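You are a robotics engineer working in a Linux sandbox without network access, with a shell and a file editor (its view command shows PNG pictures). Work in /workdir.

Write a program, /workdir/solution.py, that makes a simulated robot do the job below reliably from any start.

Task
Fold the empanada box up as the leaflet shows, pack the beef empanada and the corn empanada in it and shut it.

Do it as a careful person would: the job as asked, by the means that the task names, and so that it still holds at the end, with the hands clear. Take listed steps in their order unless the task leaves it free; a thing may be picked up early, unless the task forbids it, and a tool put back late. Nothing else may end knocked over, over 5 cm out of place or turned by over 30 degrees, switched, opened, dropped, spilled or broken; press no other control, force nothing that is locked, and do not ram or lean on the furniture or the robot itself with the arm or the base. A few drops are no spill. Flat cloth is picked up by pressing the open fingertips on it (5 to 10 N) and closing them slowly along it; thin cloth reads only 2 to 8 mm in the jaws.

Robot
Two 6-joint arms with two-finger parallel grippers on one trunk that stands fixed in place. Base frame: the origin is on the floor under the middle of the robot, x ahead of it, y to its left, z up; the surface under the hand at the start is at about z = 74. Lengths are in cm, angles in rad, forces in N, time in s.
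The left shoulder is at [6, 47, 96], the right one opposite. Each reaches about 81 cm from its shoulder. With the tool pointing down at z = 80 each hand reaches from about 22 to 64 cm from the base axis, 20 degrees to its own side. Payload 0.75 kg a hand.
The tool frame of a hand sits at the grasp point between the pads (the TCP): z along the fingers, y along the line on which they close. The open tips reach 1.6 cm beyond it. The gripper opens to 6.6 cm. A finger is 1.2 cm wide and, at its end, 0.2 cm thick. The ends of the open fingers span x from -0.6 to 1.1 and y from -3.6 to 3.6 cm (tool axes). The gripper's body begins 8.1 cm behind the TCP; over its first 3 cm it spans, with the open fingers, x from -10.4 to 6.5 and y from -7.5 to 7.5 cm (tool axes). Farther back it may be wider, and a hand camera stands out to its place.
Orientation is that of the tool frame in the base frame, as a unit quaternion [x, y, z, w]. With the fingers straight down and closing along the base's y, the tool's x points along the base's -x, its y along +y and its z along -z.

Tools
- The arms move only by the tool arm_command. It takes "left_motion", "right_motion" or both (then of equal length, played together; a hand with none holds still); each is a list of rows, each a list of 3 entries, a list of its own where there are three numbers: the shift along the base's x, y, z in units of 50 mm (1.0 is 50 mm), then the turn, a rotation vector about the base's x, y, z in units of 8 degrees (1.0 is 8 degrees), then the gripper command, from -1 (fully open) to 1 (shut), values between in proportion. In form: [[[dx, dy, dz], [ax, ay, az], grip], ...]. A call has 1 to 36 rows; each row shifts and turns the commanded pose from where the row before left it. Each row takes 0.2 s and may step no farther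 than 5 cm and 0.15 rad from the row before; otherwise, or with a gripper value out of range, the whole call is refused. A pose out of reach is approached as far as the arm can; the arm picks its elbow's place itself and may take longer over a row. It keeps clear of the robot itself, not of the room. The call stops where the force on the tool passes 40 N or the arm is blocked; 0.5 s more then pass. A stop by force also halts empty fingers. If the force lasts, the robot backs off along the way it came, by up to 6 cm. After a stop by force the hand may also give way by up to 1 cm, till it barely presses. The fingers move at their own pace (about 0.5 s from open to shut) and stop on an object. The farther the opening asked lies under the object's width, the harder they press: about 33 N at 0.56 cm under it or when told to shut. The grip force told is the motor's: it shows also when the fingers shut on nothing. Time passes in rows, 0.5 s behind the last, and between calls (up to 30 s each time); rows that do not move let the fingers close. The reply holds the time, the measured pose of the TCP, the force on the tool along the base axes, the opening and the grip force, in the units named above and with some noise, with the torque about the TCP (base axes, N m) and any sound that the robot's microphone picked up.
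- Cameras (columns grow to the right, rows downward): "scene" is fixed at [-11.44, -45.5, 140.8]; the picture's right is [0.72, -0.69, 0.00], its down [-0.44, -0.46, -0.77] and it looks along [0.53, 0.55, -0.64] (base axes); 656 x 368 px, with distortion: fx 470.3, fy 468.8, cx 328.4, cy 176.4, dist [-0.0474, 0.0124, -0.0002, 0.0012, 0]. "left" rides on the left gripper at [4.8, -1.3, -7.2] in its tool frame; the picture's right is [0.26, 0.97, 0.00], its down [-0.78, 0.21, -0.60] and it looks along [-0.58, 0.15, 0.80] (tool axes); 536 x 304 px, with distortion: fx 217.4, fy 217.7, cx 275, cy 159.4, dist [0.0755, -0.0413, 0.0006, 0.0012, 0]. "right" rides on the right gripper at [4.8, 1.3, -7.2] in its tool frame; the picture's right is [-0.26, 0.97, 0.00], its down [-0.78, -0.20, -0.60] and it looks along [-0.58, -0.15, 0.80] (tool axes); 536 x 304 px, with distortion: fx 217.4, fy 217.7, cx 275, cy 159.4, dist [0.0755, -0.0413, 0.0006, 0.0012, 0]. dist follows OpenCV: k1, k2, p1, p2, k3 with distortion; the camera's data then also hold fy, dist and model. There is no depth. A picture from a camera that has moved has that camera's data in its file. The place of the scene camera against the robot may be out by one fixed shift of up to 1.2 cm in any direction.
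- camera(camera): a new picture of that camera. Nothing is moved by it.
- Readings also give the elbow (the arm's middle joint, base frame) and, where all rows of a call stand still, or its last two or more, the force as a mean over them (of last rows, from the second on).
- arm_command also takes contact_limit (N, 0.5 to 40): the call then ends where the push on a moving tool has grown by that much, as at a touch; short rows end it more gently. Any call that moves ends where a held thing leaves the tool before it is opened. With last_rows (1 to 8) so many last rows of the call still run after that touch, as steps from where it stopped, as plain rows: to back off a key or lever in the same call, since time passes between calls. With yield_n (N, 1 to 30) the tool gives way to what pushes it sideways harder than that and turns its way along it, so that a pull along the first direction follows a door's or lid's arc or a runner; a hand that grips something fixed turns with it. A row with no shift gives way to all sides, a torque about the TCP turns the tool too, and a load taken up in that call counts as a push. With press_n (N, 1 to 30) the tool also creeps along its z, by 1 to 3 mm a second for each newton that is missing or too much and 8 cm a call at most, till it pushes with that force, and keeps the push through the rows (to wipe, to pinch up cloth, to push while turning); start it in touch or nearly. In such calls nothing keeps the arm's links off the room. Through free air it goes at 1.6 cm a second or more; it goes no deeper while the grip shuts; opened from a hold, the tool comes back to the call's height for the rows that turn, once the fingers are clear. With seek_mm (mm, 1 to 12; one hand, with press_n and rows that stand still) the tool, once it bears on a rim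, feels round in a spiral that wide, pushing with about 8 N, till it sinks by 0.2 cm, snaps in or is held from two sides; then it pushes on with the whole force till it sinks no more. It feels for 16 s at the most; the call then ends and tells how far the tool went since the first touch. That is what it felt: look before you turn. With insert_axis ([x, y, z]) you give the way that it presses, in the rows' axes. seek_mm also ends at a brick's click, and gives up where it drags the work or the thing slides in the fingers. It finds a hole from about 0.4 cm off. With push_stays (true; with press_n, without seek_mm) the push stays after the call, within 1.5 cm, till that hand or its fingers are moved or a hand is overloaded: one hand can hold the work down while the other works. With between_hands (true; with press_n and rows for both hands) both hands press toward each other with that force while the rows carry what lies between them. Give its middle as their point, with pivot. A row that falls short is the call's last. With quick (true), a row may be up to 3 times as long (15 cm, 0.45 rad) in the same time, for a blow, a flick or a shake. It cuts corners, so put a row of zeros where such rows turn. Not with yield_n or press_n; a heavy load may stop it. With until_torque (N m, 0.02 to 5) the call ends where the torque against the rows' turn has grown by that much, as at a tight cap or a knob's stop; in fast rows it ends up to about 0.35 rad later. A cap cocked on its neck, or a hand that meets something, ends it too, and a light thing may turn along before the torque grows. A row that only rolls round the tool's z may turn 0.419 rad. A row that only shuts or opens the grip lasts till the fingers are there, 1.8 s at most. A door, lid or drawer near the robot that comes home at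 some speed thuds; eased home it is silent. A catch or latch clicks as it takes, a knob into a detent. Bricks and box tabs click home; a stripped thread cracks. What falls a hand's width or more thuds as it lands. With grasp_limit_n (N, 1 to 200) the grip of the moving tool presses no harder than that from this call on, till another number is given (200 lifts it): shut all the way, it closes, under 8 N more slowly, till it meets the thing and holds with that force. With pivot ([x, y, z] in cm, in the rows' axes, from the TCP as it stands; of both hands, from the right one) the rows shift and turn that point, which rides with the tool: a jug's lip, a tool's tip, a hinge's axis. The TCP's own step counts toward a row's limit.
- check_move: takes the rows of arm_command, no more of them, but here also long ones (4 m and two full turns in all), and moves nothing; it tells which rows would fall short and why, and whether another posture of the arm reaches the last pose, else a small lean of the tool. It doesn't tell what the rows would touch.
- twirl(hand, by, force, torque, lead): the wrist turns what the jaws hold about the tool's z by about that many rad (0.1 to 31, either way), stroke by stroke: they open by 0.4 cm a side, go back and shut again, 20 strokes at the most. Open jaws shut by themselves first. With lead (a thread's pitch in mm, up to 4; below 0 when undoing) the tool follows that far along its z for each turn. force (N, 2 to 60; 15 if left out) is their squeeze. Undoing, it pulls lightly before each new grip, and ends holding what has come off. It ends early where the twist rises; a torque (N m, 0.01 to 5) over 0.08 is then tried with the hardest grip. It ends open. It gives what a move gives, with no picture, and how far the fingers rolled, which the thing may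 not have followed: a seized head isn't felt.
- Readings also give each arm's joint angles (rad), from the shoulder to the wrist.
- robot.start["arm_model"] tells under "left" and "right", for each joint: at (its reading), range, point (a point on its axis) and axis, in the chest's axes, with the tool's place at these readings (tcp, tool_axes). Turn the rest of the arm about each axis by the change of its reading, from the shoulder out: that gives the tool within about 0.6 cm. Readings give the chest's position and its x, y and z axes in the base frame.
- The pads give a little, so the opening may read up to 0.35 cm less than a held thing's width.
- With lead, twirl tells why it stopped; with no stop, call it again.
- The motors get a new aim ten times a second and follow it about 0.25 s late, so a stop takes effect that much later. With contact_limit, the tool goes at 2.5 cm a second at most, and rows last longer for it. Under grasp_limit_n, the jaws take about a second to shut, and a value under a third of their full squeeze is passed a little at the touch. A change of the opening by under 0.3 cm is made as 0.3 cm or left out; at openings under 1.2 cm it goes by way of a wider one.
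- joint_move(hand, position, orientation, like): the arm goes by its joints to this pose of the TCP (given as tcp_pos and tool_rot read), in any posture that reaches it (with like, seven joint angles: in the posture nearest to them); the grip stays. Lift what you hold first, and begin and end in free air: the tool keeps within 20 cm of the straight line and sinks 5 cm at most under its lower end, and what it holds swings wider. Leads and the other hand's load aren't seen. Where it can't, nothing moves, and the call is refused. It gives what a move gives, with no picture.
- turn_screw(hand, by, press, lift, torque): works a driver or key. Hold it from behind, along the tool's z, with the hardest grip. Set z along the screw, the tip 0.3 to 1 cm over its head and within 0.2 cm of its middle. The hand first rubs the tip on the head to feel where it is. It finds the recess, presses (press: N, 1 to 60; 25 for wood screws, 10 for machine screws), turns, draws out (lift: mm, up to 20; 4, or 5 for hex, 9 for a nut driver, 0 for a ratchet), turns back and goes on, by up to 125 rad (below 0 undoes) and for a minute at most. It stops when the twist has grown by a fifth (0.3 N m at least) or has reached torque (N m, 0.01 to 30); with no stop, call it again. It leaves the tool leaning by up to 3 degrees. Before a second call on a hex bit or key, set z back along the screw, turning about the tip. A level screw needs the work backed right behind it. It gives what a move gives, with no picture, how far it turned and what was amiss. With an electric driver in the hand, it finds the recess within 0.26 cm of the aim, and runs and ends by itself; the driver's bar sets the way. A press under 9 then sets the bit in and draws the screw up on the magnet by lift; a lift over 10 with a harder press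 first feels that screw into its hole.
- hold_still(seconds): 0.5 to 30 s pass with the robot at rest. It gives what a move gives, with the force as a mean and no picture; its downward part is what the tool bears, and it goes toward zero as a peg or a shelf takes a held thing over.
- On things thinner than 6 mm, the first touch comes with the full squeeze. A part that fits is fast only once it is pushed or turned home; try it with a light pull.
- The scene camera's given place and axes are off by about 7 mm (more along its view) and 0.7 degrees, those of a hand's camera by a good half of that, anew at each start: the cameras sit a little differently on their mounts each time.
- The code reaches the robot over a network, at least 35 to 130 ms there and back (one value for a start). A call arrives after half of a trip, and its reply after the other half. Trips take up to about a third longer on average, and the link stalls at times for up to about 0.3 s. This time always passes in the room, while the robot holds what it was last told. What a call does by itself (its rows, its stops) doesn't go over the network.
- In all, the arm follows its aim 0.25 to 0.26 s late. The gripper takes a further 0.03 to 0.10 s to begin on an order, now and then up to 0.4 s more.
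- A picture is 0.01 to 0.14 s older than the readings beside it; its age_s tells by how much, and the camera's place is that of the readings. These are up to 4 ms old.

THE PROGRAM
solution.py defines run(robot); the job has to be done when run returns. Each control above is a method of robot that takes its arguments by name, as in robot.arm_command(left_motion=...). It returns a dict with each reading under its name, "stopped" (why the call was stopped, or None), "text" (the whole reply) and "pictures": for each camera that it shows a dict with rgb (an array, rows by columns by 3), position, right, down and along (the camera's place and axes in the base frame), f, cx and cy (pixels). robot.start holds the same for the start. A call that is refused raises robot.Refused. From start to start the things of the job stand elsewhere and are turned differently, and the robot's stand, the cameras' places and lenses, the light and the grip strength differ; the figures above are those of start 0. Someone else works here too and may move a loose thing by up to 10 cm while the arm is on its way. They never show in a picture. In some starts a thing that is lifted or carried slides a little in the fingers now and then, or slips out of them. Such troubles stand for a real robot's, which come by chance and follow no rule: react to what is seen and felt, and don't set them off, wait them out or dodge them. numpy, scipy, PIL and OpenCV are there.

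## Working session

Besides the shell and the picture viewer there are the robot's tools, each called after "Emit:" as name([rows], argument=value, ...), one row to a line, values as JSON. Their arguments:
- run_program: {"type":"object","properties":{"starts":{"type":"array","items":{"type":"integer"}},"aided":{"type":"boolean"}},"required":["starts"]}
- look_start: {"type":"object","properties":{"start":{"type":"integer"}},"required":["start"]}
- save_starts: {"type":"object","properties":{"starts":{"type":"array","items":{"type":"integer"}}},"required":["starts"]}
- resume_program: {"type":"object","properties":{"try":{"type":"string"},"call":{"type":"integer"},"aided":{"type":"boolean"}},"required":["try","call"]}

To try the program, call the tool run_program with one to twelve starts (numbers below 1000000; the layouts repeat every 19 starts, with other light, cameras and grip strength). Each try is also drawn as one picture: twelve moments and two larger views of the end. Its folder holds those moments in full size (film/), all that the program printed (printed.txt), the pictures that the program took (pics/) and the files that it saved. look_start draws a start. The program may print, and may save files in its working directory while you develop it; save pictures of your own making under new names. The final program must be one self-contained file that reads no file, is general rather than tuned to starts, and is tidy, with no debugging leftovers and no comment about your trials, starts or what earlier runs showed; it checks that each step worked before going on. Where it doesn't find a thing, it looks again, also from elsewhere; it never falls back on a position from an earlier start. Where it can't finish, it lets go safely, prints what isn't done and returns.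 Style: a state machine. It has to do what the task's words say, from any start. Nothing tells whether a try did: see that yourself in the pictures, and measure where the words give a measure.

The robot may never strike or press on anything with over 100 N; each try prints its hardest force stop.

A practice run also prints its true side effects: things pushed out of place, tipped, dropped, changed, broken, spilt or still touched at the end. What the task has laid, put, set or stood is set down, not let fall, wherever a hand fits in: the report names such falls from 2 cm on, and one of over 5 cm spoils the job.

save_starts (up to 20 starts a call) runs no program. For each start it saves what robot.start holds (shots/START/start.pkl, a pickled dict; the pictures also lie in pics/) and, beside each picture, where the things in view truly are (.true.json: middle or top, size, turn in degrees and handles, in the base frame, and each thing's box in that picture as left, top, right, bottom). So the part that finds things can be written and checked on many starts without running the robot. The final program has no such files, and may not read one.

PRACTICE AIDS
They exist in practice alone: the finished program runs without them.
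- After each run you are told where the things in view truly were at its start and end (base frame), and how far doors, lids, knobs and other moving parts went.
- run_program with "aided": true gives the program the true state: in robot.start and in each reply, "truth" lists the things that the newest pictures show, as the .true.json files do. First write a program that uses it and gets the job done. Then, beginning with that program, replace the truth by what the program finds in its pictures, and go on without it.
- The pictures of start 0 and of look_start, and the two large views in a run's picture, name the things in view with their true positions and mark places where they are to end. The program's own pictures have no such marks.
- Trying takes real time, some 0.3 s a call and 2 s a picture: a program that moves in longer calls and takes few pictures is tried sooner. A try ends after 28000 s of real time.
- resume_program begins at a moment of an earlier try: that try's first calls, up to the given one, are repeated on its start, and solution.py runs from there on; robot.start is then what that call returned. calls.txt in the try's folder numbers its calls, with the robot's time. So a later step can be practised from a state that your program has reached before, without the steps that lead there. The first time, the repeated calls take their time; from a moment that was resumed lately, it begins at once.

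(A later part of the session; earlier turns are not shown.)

```bash
cd /workdir && cat src/h_move.py exp.py devtools.py solution.py ll mont.py mock.py
```

```text
# ---------------------------------------------------------------- moving the box about

CENTROID = vec([[0, 6.4, 0]])
HOME = vec(39, 25, np.pi)
TRUNK_RADIUS, DRAG_FORCE = 17.0, 20.0


class Handle:
    """A way to take the box along: pressing on a flat panel, or gripping a standing side."""

    def __init__(self, hand, point, R, pivot, pressed, cost):
        self.hand, self.point, self.R, self.pivot, self.pressed, self.cost = hand, point, R, pivot, pressed, cost

    def usable(self, rig, poses):
        """At which box poses the arm reaches this handle and keeps clear of the room."""
        p = placed(poses, (self.point - self.R @ self.pivot)[None])[:, 0]
        R = turn_z(poses[:, 2]) @ self.R
        good = joint_margin(rig.belief.joints(self.hand, p, R, sag=False)) > 0.07
        balls = hand_balls(p[good], R[good], OPEN if self.pressed else 3.0)
        good[good] = ((rig.room.clearance(balls) - RADII).min(1) > 1.2) & (rig.room.inside_table(p[good]) > 4)
        return good


def handles(angles):
    found = []
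    for name in ('side+', 'side-'):
        if abs(deg(angles[INDEX[name]]) - 90) < 25:
            found += [Handle(hand, vec(HINGE[INDEX[name], 0], y, 1.8), tool_axes(leaning(EY, lean), side * EX), TIP,
                             False, abs(lean) / 3 + (hand == 'right') * 3)
                      for hand in SIGN for y in (3.5, -3.5) for lean in (0, 25, -25) for side in (1, -1)]
    if not found:
        holds = holds_on(lying_flat(angles, ('floor', 'back', 'lid', 'front', 'side+', 'side-')), standing_points(angles))
        found = [Handle('left', spot, R, pivot, True, abs(lean) / 3 + norm(spot - CENTROID) / 2)
                 for spot, R, pivot, lean in holds[::7] if 0 < lean < 30]
    return found


class Chart:
    """A grid of box poses round the present one, and which of them are free."""

    def __init__(self, rig, turning):
        self.rig, here = rig, rig.belief.pose
        poses = pose_grid(here, (30, 40, 3.7 * turning), (1.5, 2.0, rad(10)))
        poses = poses[np.abs(poses[:, 0, 0, 0] - 40) < 19][:, np.abs(poses[0, :, 0, 1] - 16) < 31]
        self.shape, self.poses = poses.shape[:3], poses.reshape(-1, 3)
        self.start = norm(self.poses - here, axis=1).argmin()
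        card = card_points(rig.belief.angles)[0][:len(EDGE_POINT[::2]):3]
        points = placed(self.poses, card)
        self.room = np.min([rig.room.flat_clearance(points).min(1),
                            norm(points[..., :2], axis=-1).min(1) - TRUNK_RADIUS,
                            np.where(card[:, 2] > 3, points[..., 0] - PLATE_FRONT, 99).min(1),
                            rig.room.inside_table(placed(self.poses, CENTROID))[:, 0] - 4], 0)
        self.free = self.room > min(1.2, self.room[self.start] - 0.1)
        index = np.arange(len(self.poses)).reshape(self.shape)
        links = [(index[tuple(slice(max(0, -k), n - max(0, k)) for k, n in zip(step, self.shape))].ravel(),
                  index[tuple(slice(max(0, k), n - max(0, -k)) for k, n in zip(step, self.shape))].ravel())
                 for step in np.argwhere(np.ones((3, 3, 3)))[:13] - 1]
        self.a, self.b = np.concatenate(links, 1)
        self.length = (norm((self.poses[self.a] - self.poses[self.b]) * [1, 1, 12], axis=1)
                       * (1 + 0.5 * np.clip(4 - self.room[self.a], 0, 4)))

    def costs(self, handle):
        """How far it is to each pose by this handle, and from which pose each is reached."""
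        usable = self.free.copy()
        usable[usable] = handle.usable(self.rig, self.poses[usable])
        both = usable[self.a] & usable[self.b]
        graph = coo_matrix((self.length[both], (self.a[both], self.b[both])), (len(usable),) * 2)
        return dijkstra(graph, directed=False, indices=self.start, return_predecessors=True)


def plan_move(rig, suits, least):
    """A handle and a route to a pose that `suits` (a scoring function) better than `least`; None if there is none."""
    here = rig.belief.pose
    ways = [handle for handle in handles(rig.belief.angles) if handle.usable(rig, here[None])[0]]
    if not ways:
        return None
    ways = sorted(ways, key=lambda handle: handle.cost)[:14]
    chart = Chart(rig, not ways[0].pressed)
    costs, parents = (np.array(part) for part in zip(*(chart.costs(handle) for handle in ways)))
    costs += vec([handle.cost for handle in ways])[:, None]
    away = chart.poses - HOME
    price = (costs.min(0) / 500 + norm(away[:, :2], axis=1) / 100 + np.abs(wrap(away[:, 2])) / 5
             + np.clip(3 - chart.room, 0, 3) / 10)
    best, value = None, -np.inf
    for k in np.argsort(price)[:min(2500, np.isfinite(price).sum())]:
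        if 1 - price[k] <= value:
            break
        score = suits(chart.poses[k], max(least, value + price[k]))
        if score > least and score - price[k] > value:
            best, value = k, score - price[k]
    if best is None or best == chart.start:
        return None
    way, route = costs[:, best].argmin(), [best]
    while route[-1] != chart.start:
        route.append(parents[way, route[-1]])
    return ways[way], chart.poses[route[::-1]]


def move_box(rig, handle, route):
    arm, high = rig.arms[handle.hand], 3.5 if handle.pressed else 5.5
    rig.approach(arm, handle.point + high * UP, handle.R, handle.pivot, OPEN)
    check_box(rig, arm)
    if handle.pressed:
        rig.play(rig.path(arm).to(handle.point + 0.6 * UP).to(handle.point, push=-DRAG_FORCE * UP, rows=3))
    else:
        rig.play(rig.path(arm).to(handle.point + 4 * UP, gap=4.0).to(handle.point, step=1.2).to(gap=0, rows=3))
        if not 0.03 < arm.opening < 0.7:
            raise Trouble('the side is not in the fingers')
    route = route + np.linspace(1, 0, len(route))[:, None] * (rig.belief.pose - route[0])
    for _ in range(2):
        route[1:-1] = (route[:-2] + 2 * route[1:-1] + route[2:]) / 4
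    path = Path(arm)
    for before, pose in zip(route, route[1:]):
        origin, axes = on_table(pose)
        push = handle.pressed * DRAG_FORCE * (0.22 * unit((pose - before) * [1, 1, 0]) - UP)
        path.to(origin + axes @ handle.point, axes @ handle.R, push=push, step=1.4)
    path.to(push=-0.7 * handle.pressed * DRAG_FORCE * UP, rows=3)
    rig.play(path)
    rig.belief.expect_box(*route[-1], 1.0, 0.05)
    path = rig.path(arm) if handle.pressed else rig.path(arm).to(gap=3.0, rows=3)
    rig.play(path.by(high * UP, push=ZERO, rows=3).to(gap=OPEN))
from devtools import *
def make(name,a): return FrontRoll(a) if name=='front' else Ear(name,a) if 'ear' in name else Fold(name,a)
def suits(g,job):
    def f(pose,least):
        s=job.stance(g,pose,least); return s[0] if s else 0
    return f
def place(g,job):
    for _ in range(3):
        s=job.stance(g,g.belief.pose)
        if s and s[0]>0.55: return s
        m=plan_move(g,suits(g,job),s[0]+0.15 if s else 0)
        if not m: break
        g.log('MOVE',m[0].hand,r1(m[0].point),m[0].pressed,r1(m[1][0]*[1,1,57.3]),'->',r1(m[1][-1]*[1,1,57.3]),len(m[1]))
        park(g,g.arms[OTHER[m[0].hand]]); move_box(g,*m); park(g,g.right); observe(g)
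    return job.stance(g,g.belief.pose)
def begin(g,job,s):
    score,hand,way,(spot,R,pivot,lean)=s; arm,holder=g.arms[hand],g.arms[OTHER[hand]]
    g.log('JOB',job.name,f'{score:.2f}',hand,way,'hold',r1(spot),lean,r1(R[:,2])); g.mem['s']=s
    park(g,arm); g.approach(holder,spot+3*UP,R,pivot,OPEN)
    g.play(g.path(holder).to(spot+0.6*UP).to(spot,push=-HOLD_FORCE*UP,rows=4))
    g.approach(arm,*job.hover(way)); check_box(g,arm); return arm,holder,way
def finish(g,arm,holder,about=ZERO):
    park(g,arm); g.play(g.path(holder).to(push=ZERO,rows=2).by(4*UP)); park(g,holder); observe(g,about)
def do(g,name):
    job=make(name,g.belief.angles); s=place(g,job)
    if not s: raise Trouble('no stance for '+name)
    arm,holder,way=begin(g,job,s); job.perform(g,arm,holder,way)
    for n in([name,'top','inner'] if name=='front' else [name]): g.belief.expect_angle(n,90,10)
    finish(g,arm,holder,vec(0,18,0) if name[:4] in('wing','flap') else ZERO)

def start_side(g,end):
    jobs=[SideStart(e+' ear'+end,g.belief.angles) for e in('back','front')]
    class Any:
        def stance(s,g,pose,least=0):
            b=[(j.stance(g,pose,least),j) for j in jobs]; b=[x for x in b if x[0]]
            if not b: return None
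            st,s.job=max(b,key=lambda x:x[0][0]); return st
    a=Any(); s=place(g,a)
    if not s: raise Trouble('no stance for start '+end)
    arm,holder,way=begin(g,a.job,s); a.job.perform(g,arm,holder,way); g.belief.expect_angle('side'+end,14,5); g.belief.expect_angle(a.job.name,6,4); finish(g,arm,holder)

def start(robot,resume=None,aid=True):
    if os.environ.get('MOCK') or not resume:
        g=DevRig(robot); g.aid=aid and not os.environ.get('MOCK'); survey(g); g.snap()
    else: g=DevRig(robot,resume); g.aid=aid
    return g
"development only: logging, snapshots, truth"
import sys,os,glob,pickle,types,time,re
def load(parts=None):
    m=types.ModuleType('sol'); sys.modules['sol']=m
    for f in sorted(glob.glob('/workdir/src/[a-y]_*.py')): exec(compile(open(f).read(),f,'exec'),m.__dict__)
    return m
S=load(); globals().update({k:v for k,v in S.__dict__.items() if not k.startswith('__')})
TN={'front':'front wall','top':'wall top','inner':'inner wall','back':'back wall','lid':'lid','flap':'lid flap','side+':'right side','side-':'left side','front ear+':'right front ear','front ear-':'left front ear','back ear+':'right back ear','back ear-':'left back ear','wing+':'right lid wing','wing-':'left lid wing'}
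SH={'front':'F','top':'T','inner':'I','back':'B','lid':'L','flap':'Fl','side+':'S+','side-':'S-','front ear+':'Ef+','front ear-':'Ef-','back ear+':'Eb+','back ear-':'Eb-','wing+':'W+','wing-':'W-'}
r1=lambda x,n=1:np.round(np.asarray(x,float),n).tolist()
class Spy:
    "wraps the robot: counts calls, keeps the newest truth, logs"
    def __init__(s,robot,n=0): s._r=robot; s.n=n; s.start=robot.start; s.Refused=robot.Refused; s.T={}; s.last={}; s.t=0; s.f=open('log.txt','w'); s.note(robot.start); s.tag=''; s.t=0
    def note(s,r):
        s.fresh={t['name']:t for t in r.get('truth',[]) or []}; s.T.update(s.fresh); s.t=r.get('time_s',s.t)
    def log(s,*a): print(*a,file=s.f,flush=True)
    def ang(s,n): return s.T.get('empanada box '+TN[n],{}).get('now',0)
    def pose(s): b=s.T['empanada box']; return b['centre'][0],b['centre'][1],rad(b['yaw'])
    def state(s,names=None):
        b=s.fresh.get('empanada box'); o=f"{b['centre'][0]},{b['centre'][1]},{b['yaw']:.0f}"+(f" z{b['centre'][2]-74.15:.1f}" if b['centre'][2]>74.25 else '')+(f" t{b['tilt']}" if b['tilt'] else '') if b else 'box?'
        last=s.last; now={n:(lambda a:round(a,1) if abs(a)<6 and abs(a)>0.45 else round(a))(s.fresh['empanada box '+t]['now']) for n,t in TN.items() if 'empanada box '+t in s.fresh}
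        s.last={**last,**now}; return o+' '+' '.join(f'{SH[n]}={a}' for n,a in now.items() if a!=last.get(n,0))
    def __getattr__(s,k):
        def call(**kw):
            r=getattr(s._r,k)(**kw); s.n+=1; s.note(r); return r
        return call
def sheet(ims,cols,path='/workdir/v/a.png'):
    h,w=ims[0].shape[:2]; ims=[cv2.resize(i,(w,h)) for i in ims]
    while len(ims)%cols: ims.append(np.zeros_like(ims[0]))
    cv2.imwrite(path,np.vstack([np.hstack(ims[i:i+cols]) for i in range(0,len(ims),cols)]))
def draw(view,m,sc=1):
    im=cv2.resize(view.rgb[...,::-1].astype(np.uint8),None,fx=sc,fy=sc,interpolation=cv2.INTER_CUBIC)
    if m is not None:
        for uv,k,ok,h in zip(m.pixels,m.kind,m.matched,m.hidden):
            if ok or not h: cv2.circle(im,tuple(np.round((uv+0.5)*sc-0.5).astype(int).tolist()),1,[(0,255,0),(255,255,0),(255,0,255)][k] if ok else (0,0,255),-1)
    return im
class DevRig(Rig):
    def __init__(s,robot,resume=None):
        s.spy=Spy(robot,resume[1] if resume else 0); super().__init__(s.spy); s.snaps={}; s.log=s.spy.log; s.rec=[]; s.aid=False; hook(s)
        if resume:
            s.snaps={k:v for k,v in pickle.load(open(glob.glob(f'/workdir/runs/{resume[0]}_*')[0]+'/snaps.pkl','rb')).items() if k<=resume[1]}
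            s.belief,s.arms,s.spy.T,s.mem,s.room=pickle.loads(s.snaps[max(s.snaps)]); s.left,s.right=s.arms['left'],s.arms['right']; s.read(robot.start)
        else: s.mem={}
    def snap(s): s.snaps[s.spy.n]=pickle.dumps((s.belief,s.arms,s.spy.T,s.mem,s.room)); pickle.dump(s.snaps,open('snaps.pkl','wb'))
    def play(s,*paths,tag='',**kw):
        err=None
        try: super().play(*paths,**kw)
        except Trouble as e: err=e
        o=f'{s.spy.n} {tag or sys._getframe(1).f_code.co_name}'
        if o.endswith('travel') and not err: s.snap(); return
        for p in paths:
            a=p.arm; P,R=a.pose(); P2,R2=a.aim(); e=(P+R@a.pivot-P2-R2@a.pivot)@p.axes
            o+=f" |{a.hand[0]} e{r1(e,2)} {deg(norm(rotvec(R@R2.T))):.1f} F{r1(vec(s.reply[a.hand+'_ft_force'])@p.axes,0)}".replace('.0,',',').replace('.0]',']').replace(', ',',')+(f" o{a.opening}/{s.reply[a.hand+'_finger_force']:.0f}" if a.opening<6.5 and a.opening>0.03 else '')
        ex=[l for l in s.reply['text'].split('\n') if l and not l.startswith(('time_s','left_','right_','chest','left joints','right joints','stops so far'))]
        s.log(o,'|',s.spy.state(),*ex,*([f'TROUBLE {err}'] if err else [])); s.snap()
        if err: raise err
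    def jump(s,*a): super().jump(*a); s.snap()
    def view(s,camera,picture=None):
        if picture is None:
            picture=s.robot.camera(camera=camera)['pictures'][camera]
        v=super().view(camera,picture); v.n=s.spy.n
        pickle.dump(dict(pic=picture,camera=camera,joints=getattr(v,'joints',None),mount=getattr(v,'mount',None),belief=s.belief,truth=s.spy.fresh,T=s.spy.T),open(f'v{v.n:03d}_{camera}.pkl','wb'))
        cv2.imwrite(f'p{v.n:03d}_{camera}.png',picture['rgb'][:,:,::-1]); s.snap()
        if s.aid: s.aided_angles()
        return v
    def aided_angles(s,dev=3):
        for n in TN: s.belief.expect_angle(n,s.spy.ang(n),dev if abs(s.spy.ang(n))>1.5 else 0.5)
    def peek(s,camera,absorb=True,aided=True):
        v=s.view(camera); b=s.belief
        if aided: s.aided_angles()
        R,t,J,C=b.prediction(v); f=fit_box(v,R,t,b.angles,C)
        if f is None: s.log(v.n,'no fit'); return
        m=f[2]; cv2.imwrite(f'p{v.n:03d}_{camera}.png',draw(v,m)); q=m.matched.sum()/max(1,(~m.hidden).sum())
        if absorb and q>0.5: b.absorb(J,C,f[0],f[1])
        s.log(v.n,'look',camera,f'{m.matched.sum()}/{(~m.hidden).sum()} d',r1(f[0][:3],2),r1(deg(f[0][3:6])),'sd',r1(np.sqrt(np.diag(f[1]))[:3],2),'box',r1(b.mean[b.BOX[:2]]),f'{deg(b.mean[b.BOX[5]]):.1f}','|',s.spy.state(),'|',' '.join(f'{SH[n]}~{b.angle(n):.0f}' for n in TN if abs(b.angle(n)-s.spy.ang(n))>3)); s.snap(); return f

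_match=S.match_box
def hook(g):
    def match(belief,view,guess=None):
        p0=belief.pose; ok=_match(belief,view,guess); m=getattr(view,'marks',None); d=belief.pose-p0
        if m is not None: cv2.imwrite(f'p{view.n:03d}_{view.camera}.png',draw(view,m))
        t=g.spy.T.get('empanada box'); e=f" err{r1(belief.pose[:2]-t['centre'][:2])},{deg(wrap(belief.pose[2]-rad(t['yaw']))):.0f}" if t else ''
        g.log(view.n,'look',view.camera[0],'ok' if ok else 'BAD',f'{m.matched.sum()}/{(~m.hidden).sum()}' if m is not None else '',f'd{r1(d[:2],2)},{deg(d[2]):.1f}'+e,'|',g.spy.state(),'|',' '.join(f'{SH[n]}~{belief.angle(n):.0f}' for n in TN if abs(belief.angle(n)-g.spy.ang(n))>4 and g.spy.T)); g.snap(); return ok
    S.match_box=match
import sys; sys.path.insert(0,'/workdir')
from exp import *
def run(robot):
    g=start(robot,('020',26))
    for e in '+-': start_side(g,e); do(g,'side'+e)
    for n in('front ear-','back ear-','back ear+','front ear+'): do(g,n)
#!/bin/bash
d=$(ls -d /workdir/runs/${2:-}* | tail -1); echo $d; tail -n ${1:-200} $d/log.txt | cut -c1-230; tail -5 $d/printed.txt
import sys,glob,cv2,numpy as np
d=sorted(glob.glob('/workdir/runs/*'))[-1] if sys.argv[1]=='last' else glob.glob(f'/workdir/runs/{sys.argv[1]}*')[0]
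pat=sys.argv[2] if len(sys.argv)>2 else ''
cols=int(sys.argv[3]) if len(sys.argv)>3 else 3
sc=float(sys.argv[4]) if len(sys.argv)>4 else 1
fs=sorted(glob.glob(d+'/p[0-9]*.png'))
import re
fs=[f for f in fs if re.search(pat,f.split('/')[-1])]
ims=[]
for f in fs:
    m=cv2.resize(cv2.imread(f),(int(536*sc),int(304*sc)),interpolation=cv2.INTER_CUBIC if sc>1 else cv2.INTER_AREA); cv2.putText(m,f.split('/')[-1][1:-4],(3,15),0,0.55,(0,255,255),1); ims.append(m)
while len(ims)%cols: ims.append(np.zeros_like(ims[0]))
cv2.imwrite('/workdir/v/a.png',np.vstack([np.hstack(ims[i:i+cols]) for i in range(0,len(ims),cols)])); print(d,len(fs))
"kinematic stand-in for the robot with perfect seeing, to test planning: python3 mock.py START..."
import sys,os,runpy,copy,traceback; sys.path.insert(0,'/workdir')
from devtools import *
import devtools,vis0; os.environ['MOCK']='1'
class Mock:
    class Refused(Exception): pass
    def __init__(s,i):
        s.start=pickle.load(open(f'/workdir/shots/{i}/start.pkl','rb')); s.th={t['name']:t for t in vis0.startthings(i)}; s.room=pickle.load(open(f'/workdir/v/room{i}.pkl','rb'))
        s.start['truth']=[]; s.r={k:v for k,v in s.start.items() if k!='pictures'}; s.r['text']=''
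        s.c={h:(vec(s.r[h+'_tcp_pos']),Rotation.from_quat(s.r[h+'_tool_rot']).as_matrix()) for h in SIGN}; s.rows=0; s.calls=0; s.pics=0; s.lim=200
    def reply(s):
        s.calls+=1
        for h,(p,R) in s.c.items():
            s.r[h+'_tcp_pos']=p.tolist(); s.r[h+'_tool_rot']=Rotation.from_matrix(R).as_quat().tolist(); s.r[h+'_joint angles']=np.insert(inverse(h,p,R),2,0).tolist()
        return dict(s.r)
    def arm_command(s,**k):
        s.lim=k.get('grasp_limit_n',s.lim)
        for h in SIGN:
            rows=k.get(h+'_motion') or []; assert len(rows)<=36
            for d,w,g in rows:
                assert norm(d)<=1 and norm(w)*rad(8)<=0.15 and -1<=g<=1,(d,w,g)
                s.c[h]=(s.c[h][0]+5*vec(d),turn(vec(w)*rad(8))@s.c[h][1]); s.r[h+'_opening']=max(0.3 if s.lim>10 else 4.2,3.3*(1-g)); s.rows+=1
        return s.reply()
    def hold_still(s,seconds): return s.reply()
    def joint_move(s,hand,position,orientation,like): s.c[hand]=(vec(position),Rotation.from_quat(orientation).as_matrix()); return s.reply()
    def camera(s,camera): s.pics+=1; return dict(s.reply(),pictures={camera:None})
def patch(m):
    def view(s,camera,picture=None):
        if picture is None: s.robot.camera(camera=camera)
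        return types.SimpleNamespace(camera=camera,n=0)
    def find(rig,*a): rig.belief.expect_box(*m.room['box'],1,.1); return True
    def room(rig,*a): rig.room.board,rig.room.leaflet,rig.room.table=m.room['board'],m.room['leaflet'],m.room['table']
    DevRig.view=view; DevRig.snap=lambda s:0; devtools.hook=lambda g:0; S.match_box=lambda *a:True; S.find_box=find; S.map_room=room; Belief.calibrate_mount=lambda *a:True
    if os.path.exists('/workdir/mock_extra.py'): exec(open('/workdir/mock_extra.py').read(),globals(),dict(m=m))
if __name__=='__main__':
  for i in sys.argv[1:]:
    os.makedirs(f'/tmp/mock/{i}',exist_ok=True); os.chdir(f'/tmp/mock/{i}'); m=Mock(int(i)); patch(m); t=time.time()
    try: runpy.run_path(os.environ.get('SOL','/workdir/solution.py'))['run'](m); r='ok'
    except Trouble as e: r=f'TROUBLE {e} '+' '.join(f.name for f in traceback.extract_tb(e.__traceback__)[2:])
    L=open('log.txt').read().split('\n')
    print(i,r,f'{m.rows*0.2:.0f}s {m.calls}c {m.pics}p cpu{time.time()-t:.0f}',' '.join('M' if l[:4]=='MOVE' else re.search(r' (\d\.\d)\d (.)',l).expand(r'\2\1') for l in L if l[:4] in('MOVE','JOB ')),flush=True)
```

```bash
cd /workdir && cat src/b_vision.py
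```

```text
# ---------------------------------------------------------------- seeing

OUTLINE_EDGE, CUT_EDGE, CREASE = 0, 1, 2


class View:
    """An undistorted picture with its colour features and the camera's given pose."""

    def __init__(self, picture):
        u, _, v = np.linalg.svd(np.column_stack([picture[k] for k in ('right', 'down', 'along')]))
        self.R, self.t = u @ v, vec(picture['position'])
        self.focal = vec(picture['f'], picture.get('fy', picture['f']))
        self.centre = vec(picture['cx'], picture['cy'])
        matrix = np.column_stack([np.diag([*self.focal, 1])[:, :2], [*self.centre, 1]])
        self.rgb = cv2.undistort(picture['rgb'], matrix, vec(picture.get('dist', [0] * 5))).astype(np.float32)
        self.size = vec(self.rgb.shape[1::-1])
        log = np.log(cv2.GaussianBlur(self.rgb, (0, 0), 0.6) + 6)
        self.pink = log @ np.float32([0.6, -1, 0.4])
        self.light = log.mean(-1)
        self.brown = log[..., 0] - log[..., 2]
        self.features = np.dstack([self.pink, self.light, self.brown])
        self.dark = min(4.3, np.percentile(self.light, 75) - 0.8)
        self.split = self.card_table_split()
        self.classify()

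    def card_table_split(self):
        """The pinkness halfway between the green table's and the card's."""
        split, pink = -0.062, self.pink[(self.light > self.dark + 0.3) & (self.brown < 0.45)]
        for _ in range(3):
            near = pink[np.abs(pink - split) < 0.1]
            table, card = near[near < split], near[near > split]
            if min(len(table), len(card)) > 1500:
                split = np.clip((np.median(table) + np.median(card)) / 2, -0.095, -0.03)
        return split

    def classify(self):
        """How much each pixel looks like the table, like card or paper, like food, and like the board or food."""
        def above(image, level, width):
            return np.clip((image - level) / width + 0.5, 0, 1)

        green = (self.pink < self.split) & (self.light > self.dark) & (self.brown < 0.45)
        self.warm = self.brown - (np.median(self.brown[green]) if green.sum() > 500 else 0.15)
        bright, pinkish = above(self.light, self.dark, 0.2), above(self.pink, self.split, 0.03)
        plain = 1 - above(self.warm, 0.25, 0.1)
        self.table, self.pale = bright * plain * (1 - pinkish), bright * plain * pinkish
        self.food = above(self.warm, 0.42, 0.1) * above(self.light, self.dark - 0.4, 0.2)
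        self.wood = np.maximum(self.food, (1 - bright) * pinkish * above(self.warm, 0.1, 0.1))

    def project(self, points, R, t):
        c = (points - t) @ R
        return self.centre + self.focal * c[..., :2] / np.maximum(c[..., 2:], 0.3), c[..., 2]

    def rays(self, pixels, R):
        return np.column_stack([(pixels - self.centre) / self.focal, np.ones(len(pixels))]) @ R.T

    def sample(self, image, pixels):
        """Image values at these pixels; NaN outside the picture."""
        grid = np.clip(pixels, -9, 9999).astype(np.float32).reshape(len(pixels), -1, 2)
        values = cv2.remap(image, grid, None, cv2.INTER_LINEAR, borderValue=(np.nan,) * 4)
        return values.reshape(pixels.shape[:-1] + image.shape[2:])

    def edge_geometry(self, points, along, outward, R, t):
        """Pixels and picture normals of edge points, and how they move along these with the point."""
        pixels, depth = self.project(points, R, t)
        tangent = unit(self.project(points + 0.02 * along, R, t)[0] - pixels)
        normal = np.column_stack([-tangent[:, 1], tangent[:, 0]])
        away = self.project(points + 0.02 * outward, R, t)[0] - pixels
        normal *= np.sign((normal * away).sum(1) + 1e-12)[:, None]
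        gain = normal * self.focal / depth[:, None]
        gain = np.column_stack([gain, -(gain * (pixels - self.centre) / self.focal).sum(1)]) @ R.T
        return pixels, normal, gain


class Marks:
    """The box's edges that a camera at R, t (box frame) should see, and their derivatives."""

    def __init__(self, view, R, t, angles):
        frames = panel_frames(angles)
        axes = frames[0][EDGE_PANEL]
        points = apply(axes, EDGE_POINT) + frames[1][EDGE_PANEL]
        along, out, normal = apply(axes, EDGE_ALONG), apply(axes, EDGE_OUT), axes[:, :, 2]
        distance, ray = norm(points - t, axis=1), unit(points - t)
        pixel_size = distance / view.focal[0]
        aside = unit(np.cross(ray, along))
        aside *= np.sign((aside * out).sum(1) + 1e-9)[:, None]
        pixels, depth = view.project(points, R, t)
        _, other = first_panel(frames, t, ray, EDGE_PANEL)
        seen = ((depth > 2) & (pixels > 4).all(1) & (pixels < view.size - 5).all(1)
                & (np.abs((ray * along).sum(1)) < 0.97) & (other > distance - 0.35))
        corner = points + normal * HALF * np.sign((aside * normal).sum(1))[:, None]
        face = points - normal * HALF * np.sign((ray * normal).sum(1))[:, None]
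        on_card = first_panel(frames, t, corner + 2.5 * aside * pixel_size[:, None] - t)[0] >= 0
        outline = seen & ~on_card
        cut = (seen & on_card & (EDGE_HINGE < 0) & (-(ray * out).sum(1) * 2 * HALF > 1.2 * pixel_size)
               & (points[:, 2] > 0.6))
        crease = (seen & on_card & (EDGE_HINGE == EDGE_PANEL) & (np.abs(angles[EDGE_PANEL]) < 0.12)
                  & (np.abs((ray * normal).sum(1)) > 0.3) & ~MOVED_BY[EDGE_PANEL, INDEX['front']])
        chosen = np.concatenate([np.flatnonzero(mask) for mask in (outline, cut, crease)])
        points = np.concatenate([corner[outline], points[cut], face[crease]])
        self.kind = np.repeat([OUTLINE_EDGE, CUT_EDGE, CREASE], [outline.sum(), cut.sum(), crease.sum()])
        self.panel = EDGE_PANEL[chosen]
        self.pixels, self.normal, gain = view.edge_geometry(points, along[chosen], aside[chosen], R, t)
        pivots, hinge_axes = apply(frames[0], HINGE) + frames[1], apply(frames[0], AXIS)
        by_hinge = np.einsum('nk,njk->nj', gain, np.cross(hinge_axes, points[:, None] - pivots))
        self.jacobian = np.column_stack([-gain, -np.cross(points - t, gain), by_hinge * MOVED_BY[self.panel]])
        self.view = view

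    def responses(self, reach):
        """How well each mark's kind of edge shows at each offset along its normal, and where it is hidden."""
        view, pad = self.view, 6
        steps = np.arange(-reach - pad, reach + pad + 1)
        tangent = self.normal[:, ::-1] * [1, -1]
        pixels = (self.pixels[:, None, None] + steps[:, None, None] * self.normal[:, None, None]
                  + vec(-2, 0, 2)[:, None] * tangent[:, None, None])
        values = view.sample(view.features, pixels)
        dark = ~(values[..., 1].min(2) > view.dark)
        pink, light, brown = np.moveaxis(np.nan_to_num(values.mean(2)), -1, 0)

        def at(profile, *offsets):
            return np.mean([profile[:, pad + k:profile.shape[1] - pad + k] for k in offsets], 0)

        def cardlike(pinkness):
            return np.clip((pinkness - view.split) / 0.03 + 0.5, 0, 1)

        outline = ((at(pink, -1, -2) - at(pink, 1, 2)) / 0.05
                   * cardlike(at(pink, -2, -3)) * (1 - cardlike(at(pink, 3, 4))))
        cut = (at(brown, -1, 0, 0, 1) - np.maximum(at(brown, 4), at(brown, -4))) / 0.06
        crease = ((np.minimum(at(light, 4, 5), at(light, -4, -5)) - at(light, -1, 0, 0, 1)) / 0.03
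                  * cardlike(at(pink, 0)))
        hidden = at(dark, -5, -3, 3, 5) > 0
        return np.choose(self.kind[:, None], [outline, cut, crease]) * ~hidden, hidden

    def search(self, reach):
        """Find each mark's edge within `reach` pixels; sets its offset and weight."""
        response, hidden = self.responses(reach + 1)
        steps, middle = np.arange(-reach, reach + 1), response[:, 1:-1]
        peak = (middle >= response[:, :-2]) & (middle > response[:, 2:]) & (middle > 0.6)
        score = peak * (np.minimum(middle, 1.5) * np.exp(-1.4 * (steps / reach)**2) + 0.01 * middle)
        best, n = score.argmax(1), np.arange(len(score))
        a, b, c = (response[n, best + k] for k in range(3))
        self.offset = (steps[best] + 0.5 * (a - c) / np.minimum(a - 2 * b + c, -1e-6)
                       - 0.9 * (self.kind == OUTLINE_EDGE))
        self.weight = (score[n, best] > 0) * np.clip(b / 1.5, 0, 1) * vec(1, 0.7, 0.7)[self.kind]
        self.hidden = hidden[:, reach + 1]


def robust_step(jacobian, offset, weight, scale, prior_information, prior_offset):
    """One robust least-squares step, and the information that the measurements carry."""
    step = np.zeros(jacobian.shape[1])
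    for width in (2, 1, 1, 1, 1):
        w = weight / (1 + ((offset - jacobian @ step) / (scale * width))**2) / (2 * scale)**2
        information = jacobian.T @ (jacobian * w[:, None])
        step = np.linalg.solve(information + prior_information,
                               jacobian.T @ (w * offset) - prior_information @ prior_offset)
    return step, information


def fit_box(view, R, t, angles, covariance, start=None, reaches=(24, 16, 10, 6, 4, 3, 3)):
    """Change of the camera's pose (box frame) and of the hinges that lays the model on the picture."""
    prior = np.linalg.inv(covariance)
    change = np.zeros(len(prior)) if start is None else start.copy()
    for reach in reaches:
        marks = Marks(view, turn(change[3:6]) @ R, t + change[:3], angles + change[6:])
        if len(marks.kind) < 10:
            return None
        marks.search(reach)
        step, information = robust_step(marks.jacobian, marks.offset, marks.weight, max(0.7, reach / 5),
                                        prior, change)
        change += step
    marks.matched = (marks.weight > 0) & (np.abs(marks.offset - marks.jacobian @ step) < 1.8)
    return change, np.linalg.inv(information + prior), marks


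def fit_mount(view, R, t):
    """Shift and turn of a hand camera from its given pose R, t (tool frame), from the open fingertips."""
    corners = vec([-0.49, 3.35, 0.07], [-0.08, 3.28, 1.67], [0.91, 3.3, 1.67], [1.48, 3.3, 0.07])
    shares = np.linspace(0.15, 0.85, 6)[:, None]
    points = np.concatenate([a + (b - a) * shares for a, b in zip(corners, corners[1:])])
    along = np.repeat(np.diff(corners, axis=0), len(shares), 0)
    outward = np.cross(along, EY)
    points, along, outward = (np.concatenate([v, v * [1, -1, 1]]) for v in (points, along, outward))
    prior, change, grey = np.diag(vec([0.3] * 3 + [0.004] * 3)**-2), np.zeros(6), view.rgb.mean(-1)
    for reach in (22, 14, 8, 4, 3):
        pixels, normal, gain = view.edge_geometry(points, along, outward, turn(change[3:]) @ R, t + change[:3])
        steps = np.arange(-reach - 2, reach + 3)
        profile = np.nan_to_num(view.sample(grey, pixels[:, None] + steps[:, None] * normal[:, None]))
        rise = (profile[:, 3:-1] - profile[:, 1:-3]) * (profile[:, 4:] + 8 > 1.35 * (profile[:, :-4] + 8))
        rise *= profile[:, :-4] < 95
        best, n = np.clip(rise.argmax(1), 1, 2 * reach - 1), np.arange(len(rise))
        a, b, c = (rise[n, best + k] for k in (-1, 0, 1))
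        offset = best - reach + np.clip(0.5 * (a - c) / np.minimum(a - 2 * b + c, -1e-6), -1, 1)
        jacobian = np.column_stack([-gain, -np.cross(points - t - change[:3], gain)])
        step, information = robust_step(jacobian, offset, (b > 12) * 1.0, max(0.6, reach / 5), prior, change)
        change += step
    matched = (b > 12) & (np.abs(offset - jacobian @ step) < 1.2)
    return (change, np.linalg.inv(information + prior)) if matched.sum() >= 28 else None


class Belief:
    """A Kalman filter over the arms' and cameras' errors, the box's pose and its hinge angles."""

    ARM = {'left': 0, 'right': 22}
    OFFSETS, SAG, BASE, MOUNT = np.arange(6), np.arange(6, 10), np.arange(10, 16), np.arange(16, 22)
    SCENE, BOX, HINGES = np.arange(44, 50), np.arange(50, 56), np.arange(56, 56 + COUNT)
    PICTURE_NOISE = np.diag(vec([0.08] * 3 + [0.004] * 3 + [0.002] * COUNT)**2)

    def __init__(self):
        arm = ([0.02] * 3 + [0.06] * 3 + [0.001, 0.002, 0.015, 0.015]
               + [0.4] * 3 + [0.008] * 3 + [0.3] * 3 + [0.004] * 3)
        self.spread = np.diag(vec(2 * arm + [0.9] * 3 + [0.009] * 3 + [1e-3] * (6 + COUNT))**2)
        self.mean = np.zeros(len(self.spread))
        self.mean[self.BOX[2]] = TABLE
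        self.has_box = False

    @property
    def angles(self):
        return self.mean[self.HINGES]

    @property
    def pose(self):
        return self.mean[self.BOX[[0, 1, 5]]]

    def angle(self, name):
        return deg(self.angles[INDEX[name]])

    def box(self, state=None):
        """The box frame's origin and axes."""
        x, y, z, roll, pitch, yaw = (self.mean if state is None else state)[self.BOX]
        return vec(x, y, z), turn_z(yaw) @ turn(vec(roll, pitch, 0))

    def take_over(self, other):
        self.mean, self.spread, self.has_box = other.mean, other.spread, other.has_box

    def reset(self, indices, mean, deviation):
        self.mean[indices] = mean
        self.spread[indices, :] = self.spread[:, indices] = 0
        self.spread[indices, indices] = np.square(deviation)

    def expect_box(self, x, y, yaw, shift, twist):
        self.has_box = True
        self.reset(self.BOX, [x, y, TABLE, 0, 0, yaw], [shift, shift, 0.01, 0.002, 0.002, twist])

    def loosen_box(self, shift, twist):
        self.expect_box(*self.pose, shift, twist)

    def expect_angle(self, name, degrees, deviation):
        self.reset(self.HINGES[[INDEX[name]]], rad(degrees), rad(deviation))

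    def joint_errors(self, hand, q, state):
        sag = np.concatenate([[0], state[self.ARM[hand] + self.SAG], [0]])
        return state[self.ARM[hand] + self.OFFSETS] + sag * gravity_torques(hand, q)

    def tool(self, hand, q, state=None):
        """Where the tool truly is at these joint readings."""
        state = self.mean if state is None else state
        base = state[self.ARM[hand] + self.BASE]
        p, R = linkage(hand, q + self.joint_errors(hand, q, state))[:2]
        return shoulder(hand) + base[:3] + turn(base[3:]) @ (p - shoulder(hand)), turn(base[3:]) @ R

    def joints(self, hand, p, R, sag=True):
        """The joint readings that truly put the tool there."""
        base = self.mean[self.ARM[hand] + self.BASE]
        q = inverse(hand, shoulder(hand) + (p - shoulder(hand) - base[:3]) @ turn(base[3:]), turn(-base[3:]) @ R)
        if sag and np.isfinite(q).all():
            return q - self.joint_errors(hand, q, self.mean)
        return q - self.mean[self.ARM[hand] + self.OFFSETS]

    def camera(self, view, state=None):
        """The true axes and place of the camera that took this view."""
        state = self.mean if state is None else state
        if view.camera == 'scene':
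            return turn(state[self.SCENE[3:]]) @ view.R, view.t + state[self.SCENE[:3]]
        p, R = self.tool(view.camera, view.joints, state)
        mount = state[self.ARM[view.camera] + self.MOUNT]
        return R @ turn(mount[3:]) @ view.mount[0], p + R @ (view.mount[1] + mount[:3])

    def camera_on_box(self, view, state=None):
        (R, t), (origin, axes) = self.camera(view, state), self.box(state)
        return axes.T @ R, (t - origin) @ axes

    def prediction(self, view):
        """The camera's pose in the box frame, and the derivatives and covariance of it and the hinges."""
        R, t = self.camera_on_box(view)
        jacobian = np.zeros((6 + COUNT, len(self.mean)))
        jacobian[6:, self.HINGES] = np.eye(COUNT)
        own = self.SCENE if view.camera == 'scene' else self.ARM[view.camera] + np.arange(22)
        for k in (*own, *self.BOX):
            state = self.mean.copy()
            state[k] += 1e-5
            R2, t2 = self.camera_on_box(view, state)
            jacobian[:6, k] = np.concatenate([t2 - t, rotvec(R2 @ R.T)]) / 1e-5
        return R, t, jacobian, jacobian @ self.spread @ jacobian.T + self.PICTURE_NOISE

    def absorb(self, jacobian, before, change, after):
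        """Take in a fit that moved a prediction by `change` and narrowed it from `before` to `after`."""
        gain = self.spread @ jacobian.T @ np.linalg.inv(before)
        self.mean = self.mean + gain @ change
        spread = self.spread - gain @ (before - after) @ gain.T
        self.spread = (spread + spread.T) / 2

    def calibrate_mount(self, view):
        fit = fit_mount(view, *view.mount)
        if fit is not None:
            indices = self.ARM[view.camera] + self.MOUNT
            self.mean[indices] = fit[0]
            self.spread[np.ix_(indices, indices)] = fit[1]
        return fit is not None
```

```bash
cd /workdir && cat src/g_look.py; ./ll 40
```

```text
# ---------------------------------------------------------------- finding things

def pose_grid(centre, spans, steps):
    axes = [c + step * np.arange(-int(span / step), int(span / step) + 1) for c, span, step in zip(centre, spans, steps)]
    return np.stack(np.meshgrid(*axes, indexing='ij'), -1)


def placed(poses, points):
    """Points of a thing's own frame in the base frame, for each of its poses (x, y, yaw) on the table."""
    c, s = np.cos(poses[..., 2:]), np.sin(poses[..., 2:])
    x, y, z = points.T
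    return np.stack([poses[..., :1] + c * x - s * y, poses[..., 1:2] + s * x + c * y, TABLE + z + 0 * c], -1)


def ring(half, count=9):
    """Points along the four sides of a rectangle."""
    shares = np.linspace(-1, 1, count)
    return vec([[x * half[0], y * half[1], 0] for s in (1, -1) for k in shares for x, y in ((s, k), (k, s))])


def locate(belief, views, inside, outside, material, centre, spans):
    """The pose at which the points `inside` show a thing's material and those `outside` the table, and a score."""
    def scores(poses, blur):
        total = 0
        for view in views:
            own = getattr(view, material)
            for points, image in ((inside, own - view.table), (outside, view.table - own)):
                pixels, depth = view.project(placed(poses, points), *belief.camera(view))
                values = view.sample(cv2.GaussianBlur(image, (0, 0), blur), pixels)
                total = total + (np.nan_to_num(values) * (depth > 3)).mean(1) / 2
        return total

    steps = vec(2, 2, 0.1)
    for blur in (4, 2, 1):
        poses = pose_grid(centre, spans, steps).reshape(-1, 3)
        found = np.concatenate([scores(part, blur) for part in np.array_split(poses, 1 + len(poses) // 8000)])
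        centre, spans, steps = poses[found.argmax()], 1.4 * steps, steps / 3
    return centre, found.max()


def locate_box(belief, view, centre, spans):
    frames, eye = panel_frames(belief.angles), belief.camera(view)[1]
    inside = card_points(belief.angles)[0][len(EDGE_POINT[::2]):][::3]
    rim = (apply(frames[0][EDGE_PANEL], EDGE_POINT) + frames[1][EDGE_PANEL])[::3] * [1, 1, 0]
    outside = np.concatenate([rim + 1.6 * way for way in (EX, -EX, EY, -EY)])
    origin, axes = on_table(centre)
    for above in (outside + 40 * UP, np.tile((eye - origin) @ axes, (len(outside), 1))):
        covered = [first_panel(frames, a, (p - a)[None])[0][0] >= 0 for a, p in zip(above, outside)]
        outside = outside[~np.array(covered)]
    return locate(belief, [view], inside, outside[::len(outside) // 70 + 1], 'pale', centre, spans)


def locate_board(belief, views, centre=(42, -18, 0), spans=(22, 30, 1.6)):
    inside = np.concatenate([ring(BOARD_HALF - 0.8, 6), ring(BOARD_HALF - 3.5, 3)]) + 0.8 * UP
    return locate(belief, views, inside, ring(BOARD_HALF + 1.5, 7), 'wood', centre, spans)


def locate_leaflet(belief, views, centre=(62, 15, 0), spans=(18, 36, 0.8)):
    up = unit(vec(LEAFLET_DEEP, 0, LEAFLET_HIGH))
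    foot = np.outer(np.linspace(-1, 1, 13), EY) * (LEAFLET_HALF - 1)
    ends = vec([s * (LEAFLET_HALF - 1) * EY + k * up for s in (1, -1) for k in (2, 4, 6, 9)])
    inside = np.concatenate([foot + 1.0 * up, ends, foot[::3] + 12 * up, foot[::3] + 24 * up])
    return locate(belief, views, inside, np.concatenate([foot - 1.2 * EX, ends * [1, 1.12, 1]]), 'pale', centre, spans)


def locate_table(belief, views):
    """The convex outline of the table top, as far as it shows."""
    cells = pose_grid((45, 15), (35, 75), (1, 1))
    points = np.concatenate([cells, np.full(cells.shape[:2] + (1,), TABLE)], -1)
    green = np.zeros(cells.shape[:2], np.uint8)
    for view in views:
        pixels, depth = view.project(points, *belief.camera(view))
        shown = (np.nan_to_num(view.sample(view.table, pixels)) > 0.7) & (depth > 3)
        green |= cv2.morphologyEx(shown.astype(np.uint8), cv2.MORPH_OPEN, np.ones((3, 3)))
    count, labels, stats, _ = cv2.connectedComponentsWithStats(green)
    large = np.flatnonzero(stats[1:, cv2.CC_STAT_AREA] > 0.2 * stats[1:, cv2.CC_STAT_AREA].max(initial=0)) + 1
    if len(large) == 0:
        return None
    return cv2.convexHull(cells[np.isin(labels, large)].astype(np.float32))[:, 0].astype(float)


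def match_box(belief, view, guess=None):
    """Fit the box model to a view, from the believed pose or from a guess; absorbs a good fit and tells so."""
    R, t, jacobian, before = belief.prediction(view)
    start = None
    if guess is not None:
        (axes, eye), (origin, turned) = belief.camera(view), on_table(guess)
        start = np.concatenate([(eye - origin) @ turned - t, rotvec(turned.T @ axes @ R.T), np.zeros(COUNT)])
    fit = fit_box(view, R, t, belief.angles, before, start)
    if fit is None:
        return False
    change, after, view.marks = fit
    matched, shown = view.marks.matched.sum(), (~view.marks.hidden).sum()
    good = matched >= max(20, 0.6 * shown) and change @ np.linalg.solve(before, change) < 60
    if good:
        belief.absorb(jacobian, before, change, after)
    return good


# ---------------------------------------------------------------- looking

CAMERA_PLACE, CAMERA_AIM = vec(4.8, 0, -7.2), unit(vec(-0.68, 0, 0.73))
PARKED = {'left': vec(27, 42, 100), 'right': vec(27, -38, 100)}


def park(rig, arm):
    rig.travel(arm, PARKED[arm.hand], tool_axes(-UP, turn_z(SIGN[arm.hand] * 0.4) @ EY))


def viewpoints(rig, arm, target, distances=(27, 34)):
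    """Reachable tool poses from which a hand's camera sees a point well, with their joint angles."""
    poses = []
    for heading in rad(np.arange(0, 360, 20)):
        toward = turn_z(heading) @ EX
        for lean in (-30, -15, 0, 15):
            R = tool_axes(leaning(toward, lean), np.cross(UP, toward))
            poses += [(target - R @ (CAMERA_PLACE + distance * CAMERA_AIM), R) for distance in distances]
    p, R = (vec([pose[k] for pose in poses]) for k in (0, 1))
    q = rig.belief.joints(arm.hand, p, R, sag=False)
    clear = (rig.room.clearance(hand_balls(p, R, OPEN)) - RADII).min(1)
    good = (joint_margin(q) > 0.1) & (clear > 4) & (np.abs(q[:, 3]) < 1.3) & (q[:, 4] > 0.5) & (p[:, 2] > TABLE + 11)
    return p[good], R[good], q[good]


def look_with(rig, arm):
    view = rig.view(arm.hand)
    if not arm.mounted and arm.opening > OPEN - 0.1:
        arm.mounted = rig.belief.calibrate_mount(view)
    return view


def find_box(rig, views, centre, spans):
    """Search the views for the box round a pose; tells whether the model then fitted one of them."""
    belief, guesses = rig.belief, []
    halves = [vec(0, 0, 0), vec(0, 0, np.pi)] if spans[2] > 1.5 else [ZERO]
    for view in views:
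        guesses += [(*locate_box(belief, view, centre + half, spans), view) for half in halves]
    for pose, _, view in sorted(guesses, key=lambda guess: -guess[1]):
        trial = copy.deepcopy(belief)
        trial.expect_box(*pose, 3, 0.12)
        if match_box(trial, view) and view.marks.matched.sum() > 45:
            belief.take_over(trial)
            return True
    return False


def calibrate(rig, arm, count):
    """Look at the box in several different postures, which tells the arm's errors; returns the views."""
    origin, axes = on_table(rig.belief.pose)
    middle = origin + 6 * axes[:, 1]
    nearer = middle + 9 * axes[:, 1] * np.sign((shoulder(arm.hand) - middle) @ axes[:, 1])
    p, R, q = (np.concatenate(part) for part in zip(viewpoints(rig, arm, middle), viewpoints(rig, arm, nearer)))
    views, tried = [], [arm.q]
    while len(views) < count and len(tried) <= count + 3 and len(q):
        k = cdist(q * [1, 1, 1, 1.5, 1.5, 0.6], vec(tried) * [1, 1, 1, 1.5, 1.5, 0.6]).min(1).argmax()
        tried.append(q[k])
        try:
            rig.travel(arm, p[k], R[k])
        except Trouble:
            continue
        view = look_with(rig, arm)
        if match_box(rig.belief, view) or match_box(
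                rig.belief, view, locate_box(rig.belief, view, rig.belief.pose, (7, 7, 0.25))[0]):
            views.append(view)
    park(rig, arm)
    return views


def map_room(rig, views):
    board, board_score = locate_board(rig.belief, views)
    leaflet, leaflet_score = locate_leaflet(rig.belief, views)
    rig.room.board = board if board_score > 0.5 else None
    rig.room.leaflet = leaflet if leaflet_score > 0.5 else None
    rig.room.table = locate_table(rig.belief, views)


def survey(rig):
    views = [rig.view(camera, picture) for camera, picture in rig.robot.start['pictures'].items()]
    for view in views:
        if view.camera in rig.arms:
            rig.arms[view.camera].mounted = rig.belief.calibrate_mount(view)
    for arm in rig.arms.values():
        rig.jump(arm, inverse(arm.hand, PARKED[arm.hand], tool_axes(-UP, turn_z(SIGN[arm.hand] * 0.4) @ EY)))
    views.append(rig.view('scene'))
    if not find_box(rig, [view for view in views if view.camera != 'right'], vec(40, 20, 0), (20, 28, np.pi / 2)):
        raise Trouble('the box was not found')
    for view in views:
        if not hasattr(view, 'marks'):
            match_box(rig.belief, view)
    map_room(rig, views)
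    views += calibrate(rig, rig.left, 4) + calibrate(rig, rig.right, 4)
    map_room(rig, views)


class Moved(Trouble):
    """The box is not where it was."""


def check_box(rig, arm):
    """Refine the box's pose with a hand's camera just before that hand touches it."""
    before = rig.belief.pose
    rig.belief.loosen_box(0.4, 0.02)
    view = look_with(rig, arm)
    if not match_box(rig.belief, view) and (~view.marks.hidden).sum() > 30:
        raise Moved('the box is not where it was')
    if norm((rig.belief.pose - before) * [1, 1, 15]) > 2.0:
        raise Moved('the box has shifted')


def observe(rig, about=ZERO):
    """Look at the box from above, round a point of its frame, and bring the belief up to date."""
    rig.belief.loosen_box(0.8, 0.04)
    origin, axes = on_table(rig.belief.pose)
    arm = rig.left
    p, R, q = viewpoints(rig, arm, origin + axes @ about, (27,))
    k = (norm(q - arm.q, axis=1) / 6 + R[:, 2] @ CAMERA_AIM).argmin()
    rig.travel(arm, p[k], R[k])
    view = look_with(rig, arm)
    if not match_box(rig.belief, view) and not find_box(rig, [view], rig.belief.pose, (14, 14, 0.7)):
        raise Trouble('the box was not found')
/workdir/runs/026_start0
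MOVE left [-0.0, 5.0, 0.3] True [42.1, 21.9, 164.1] -> [40.6, 17.9, 164.1] 3
29 look l ok 137/171 d[-0.1, -0.02],-0.2 err[0.2, 0.1],-0 | 41.8,21.8,164  | 
30 move_box |l e[0.29,-0.29,-0.11] 0.5 F[2,-2,25] | 41.8,21.8,164 
31 move_box |l e[0.7,0.79,-0.09] 0.7 F[2,4,15] | 41.4,18.7,164 
32 move_box |l e[0.08,0.14,0.04] 0.3 F[0,0,-3] | 41.1,18.7,164 
35 look l ok 224/255 d[0.62, 0.61],-0.5 err[0.1, -0.1],-0 | 41.1,18.7,164  | 
JOB back ear+ 0.90 right (0, 0, -1, 26) hold [3.3, 2.1, 0.3] -18 [0.2, 0.3, -1.0]
38 begin |l e[0.18,-0.24,-0.1] 0.3 F[4,-2,29] | 41.1,18.7,164 
40 look r ok 224/267 d[0.42, -0.07],-0.0 err[0.4, -0.2],-0 | 41.2,18.7,164  | 
41 lift_edge |r e[0.05,0.09,0.07] 0.2 F[1,7,7] | 41.2,18.7,164 
42 lift_edge |r e[0.01,-0.56,0.38] 1.9 F[-1,13,4] |l e[0.14,-0.27,-0.1] 0.4 F[4,-5,28] | 41.2,18.7,163 Eb+=47
43 lift_edge |r e[0.06,-0.17,0.13] 0.5 F[0,-2,2] |l e[0.15,-0.26,-0.1] 0.4 F[1,-2,26] | 41.2,18.7,163 Eb+=20
44 perform |r e[-0.03,-0.14,0.11] 0.1 F[-0,6,2] o0.18/32 | 41.2,18.7,163 Eb+=56
45 perform |r e[-0.12,-0.16,0.16] 0.6 F[4,-8,-4] o0.18/32 | 41.2,18.7,164 S+=16 Eb+=57
46 perform |r e[0.17,-0.1,0.11] 0.6 F[0,-0,-2] | 41.3,18.7,164 S+=10 Eb+=11
48 finish |l e[0.03,-0.16,0.1] 0.2 F[0,-1,-2] | 41.3,18.7,164 
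51 look l ok 184/256 d[-0.1, 0.33],0.3 err[0.2, 0.1],-0 | 41.3,18.7,164  | 
MOVE left [-0.0, 5.0, 0.3] True [41.5, 18.8, 163.8] -> [46.0, 16.8, 163.8] 5
54 look l ok 184/218 d[-0.04, -0.03],0.1 err[0.2, 0.1],-0 | 41.3,18.7,164  | 
55 move_box |l e[0.4,-0.28,-0.1] 0.5 F[3,-3,23] | 41.3,18.7,164 
56 move_box |l e[-0.27,0.06,-0.11] 0.6 F[-5,5,16] | 45.4,16.5,164 
57 move_box |l e[-0.24,0.21,0.49] 1.0 F[-7,3,-3] | 45.4,16.5,164 
60 look l ok 194/219 d[-0.33, -0.18],0.4 err[0.3, 0.1],0 | 45.4,16.5,164  | 
JOB side+ 0.72 left (-5.7, 0, 1, 22) hold [-3.3, 10.8, 0.3] 40 [-0.0, -0.6, -0.8]
63 begin |r e[-0,0.43,0.07] 0.9 F[2,6,23] | 45.4,16.5,164 
65 look l ok 113/134 d[0.02, -0.12],0.1 err[0.3, 0.0],0 | 45.4,16.5,164  | 
66 perform |l e[-0.07,0.12,0.13] 0.8 F[8,-2,3] | 45.4,16.6,164 F=0.7 L=0.5 S+=128 Ef+=-0.5 Eb+=0.9
67 perform |l e[-0,-0,0] 0.0 F[-1,1,4] | 45.6,16.5,164 F=0 L=0 S+=141 Ef+=-11 Eb+=-12 stopped in row 6 (left hand): the force on the tool passed its limit at 44 N (the readings are from after the stop); the commanded pose is now t
    try: super().play(*paths,**kw)
         ~~~~~~~~~~~~^^^^^^^^^^^^^
  File "/workdir/src/c_motion.py", line 151, in play
    raise Trouble(self.reply['stopped'] or 'a move fell short')
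sol.Trouble: stopped in row 6 (left hand): the force on the tool passed its limit at 44 N (the readings are from after the stop); the commanded pose is now the measured one
```

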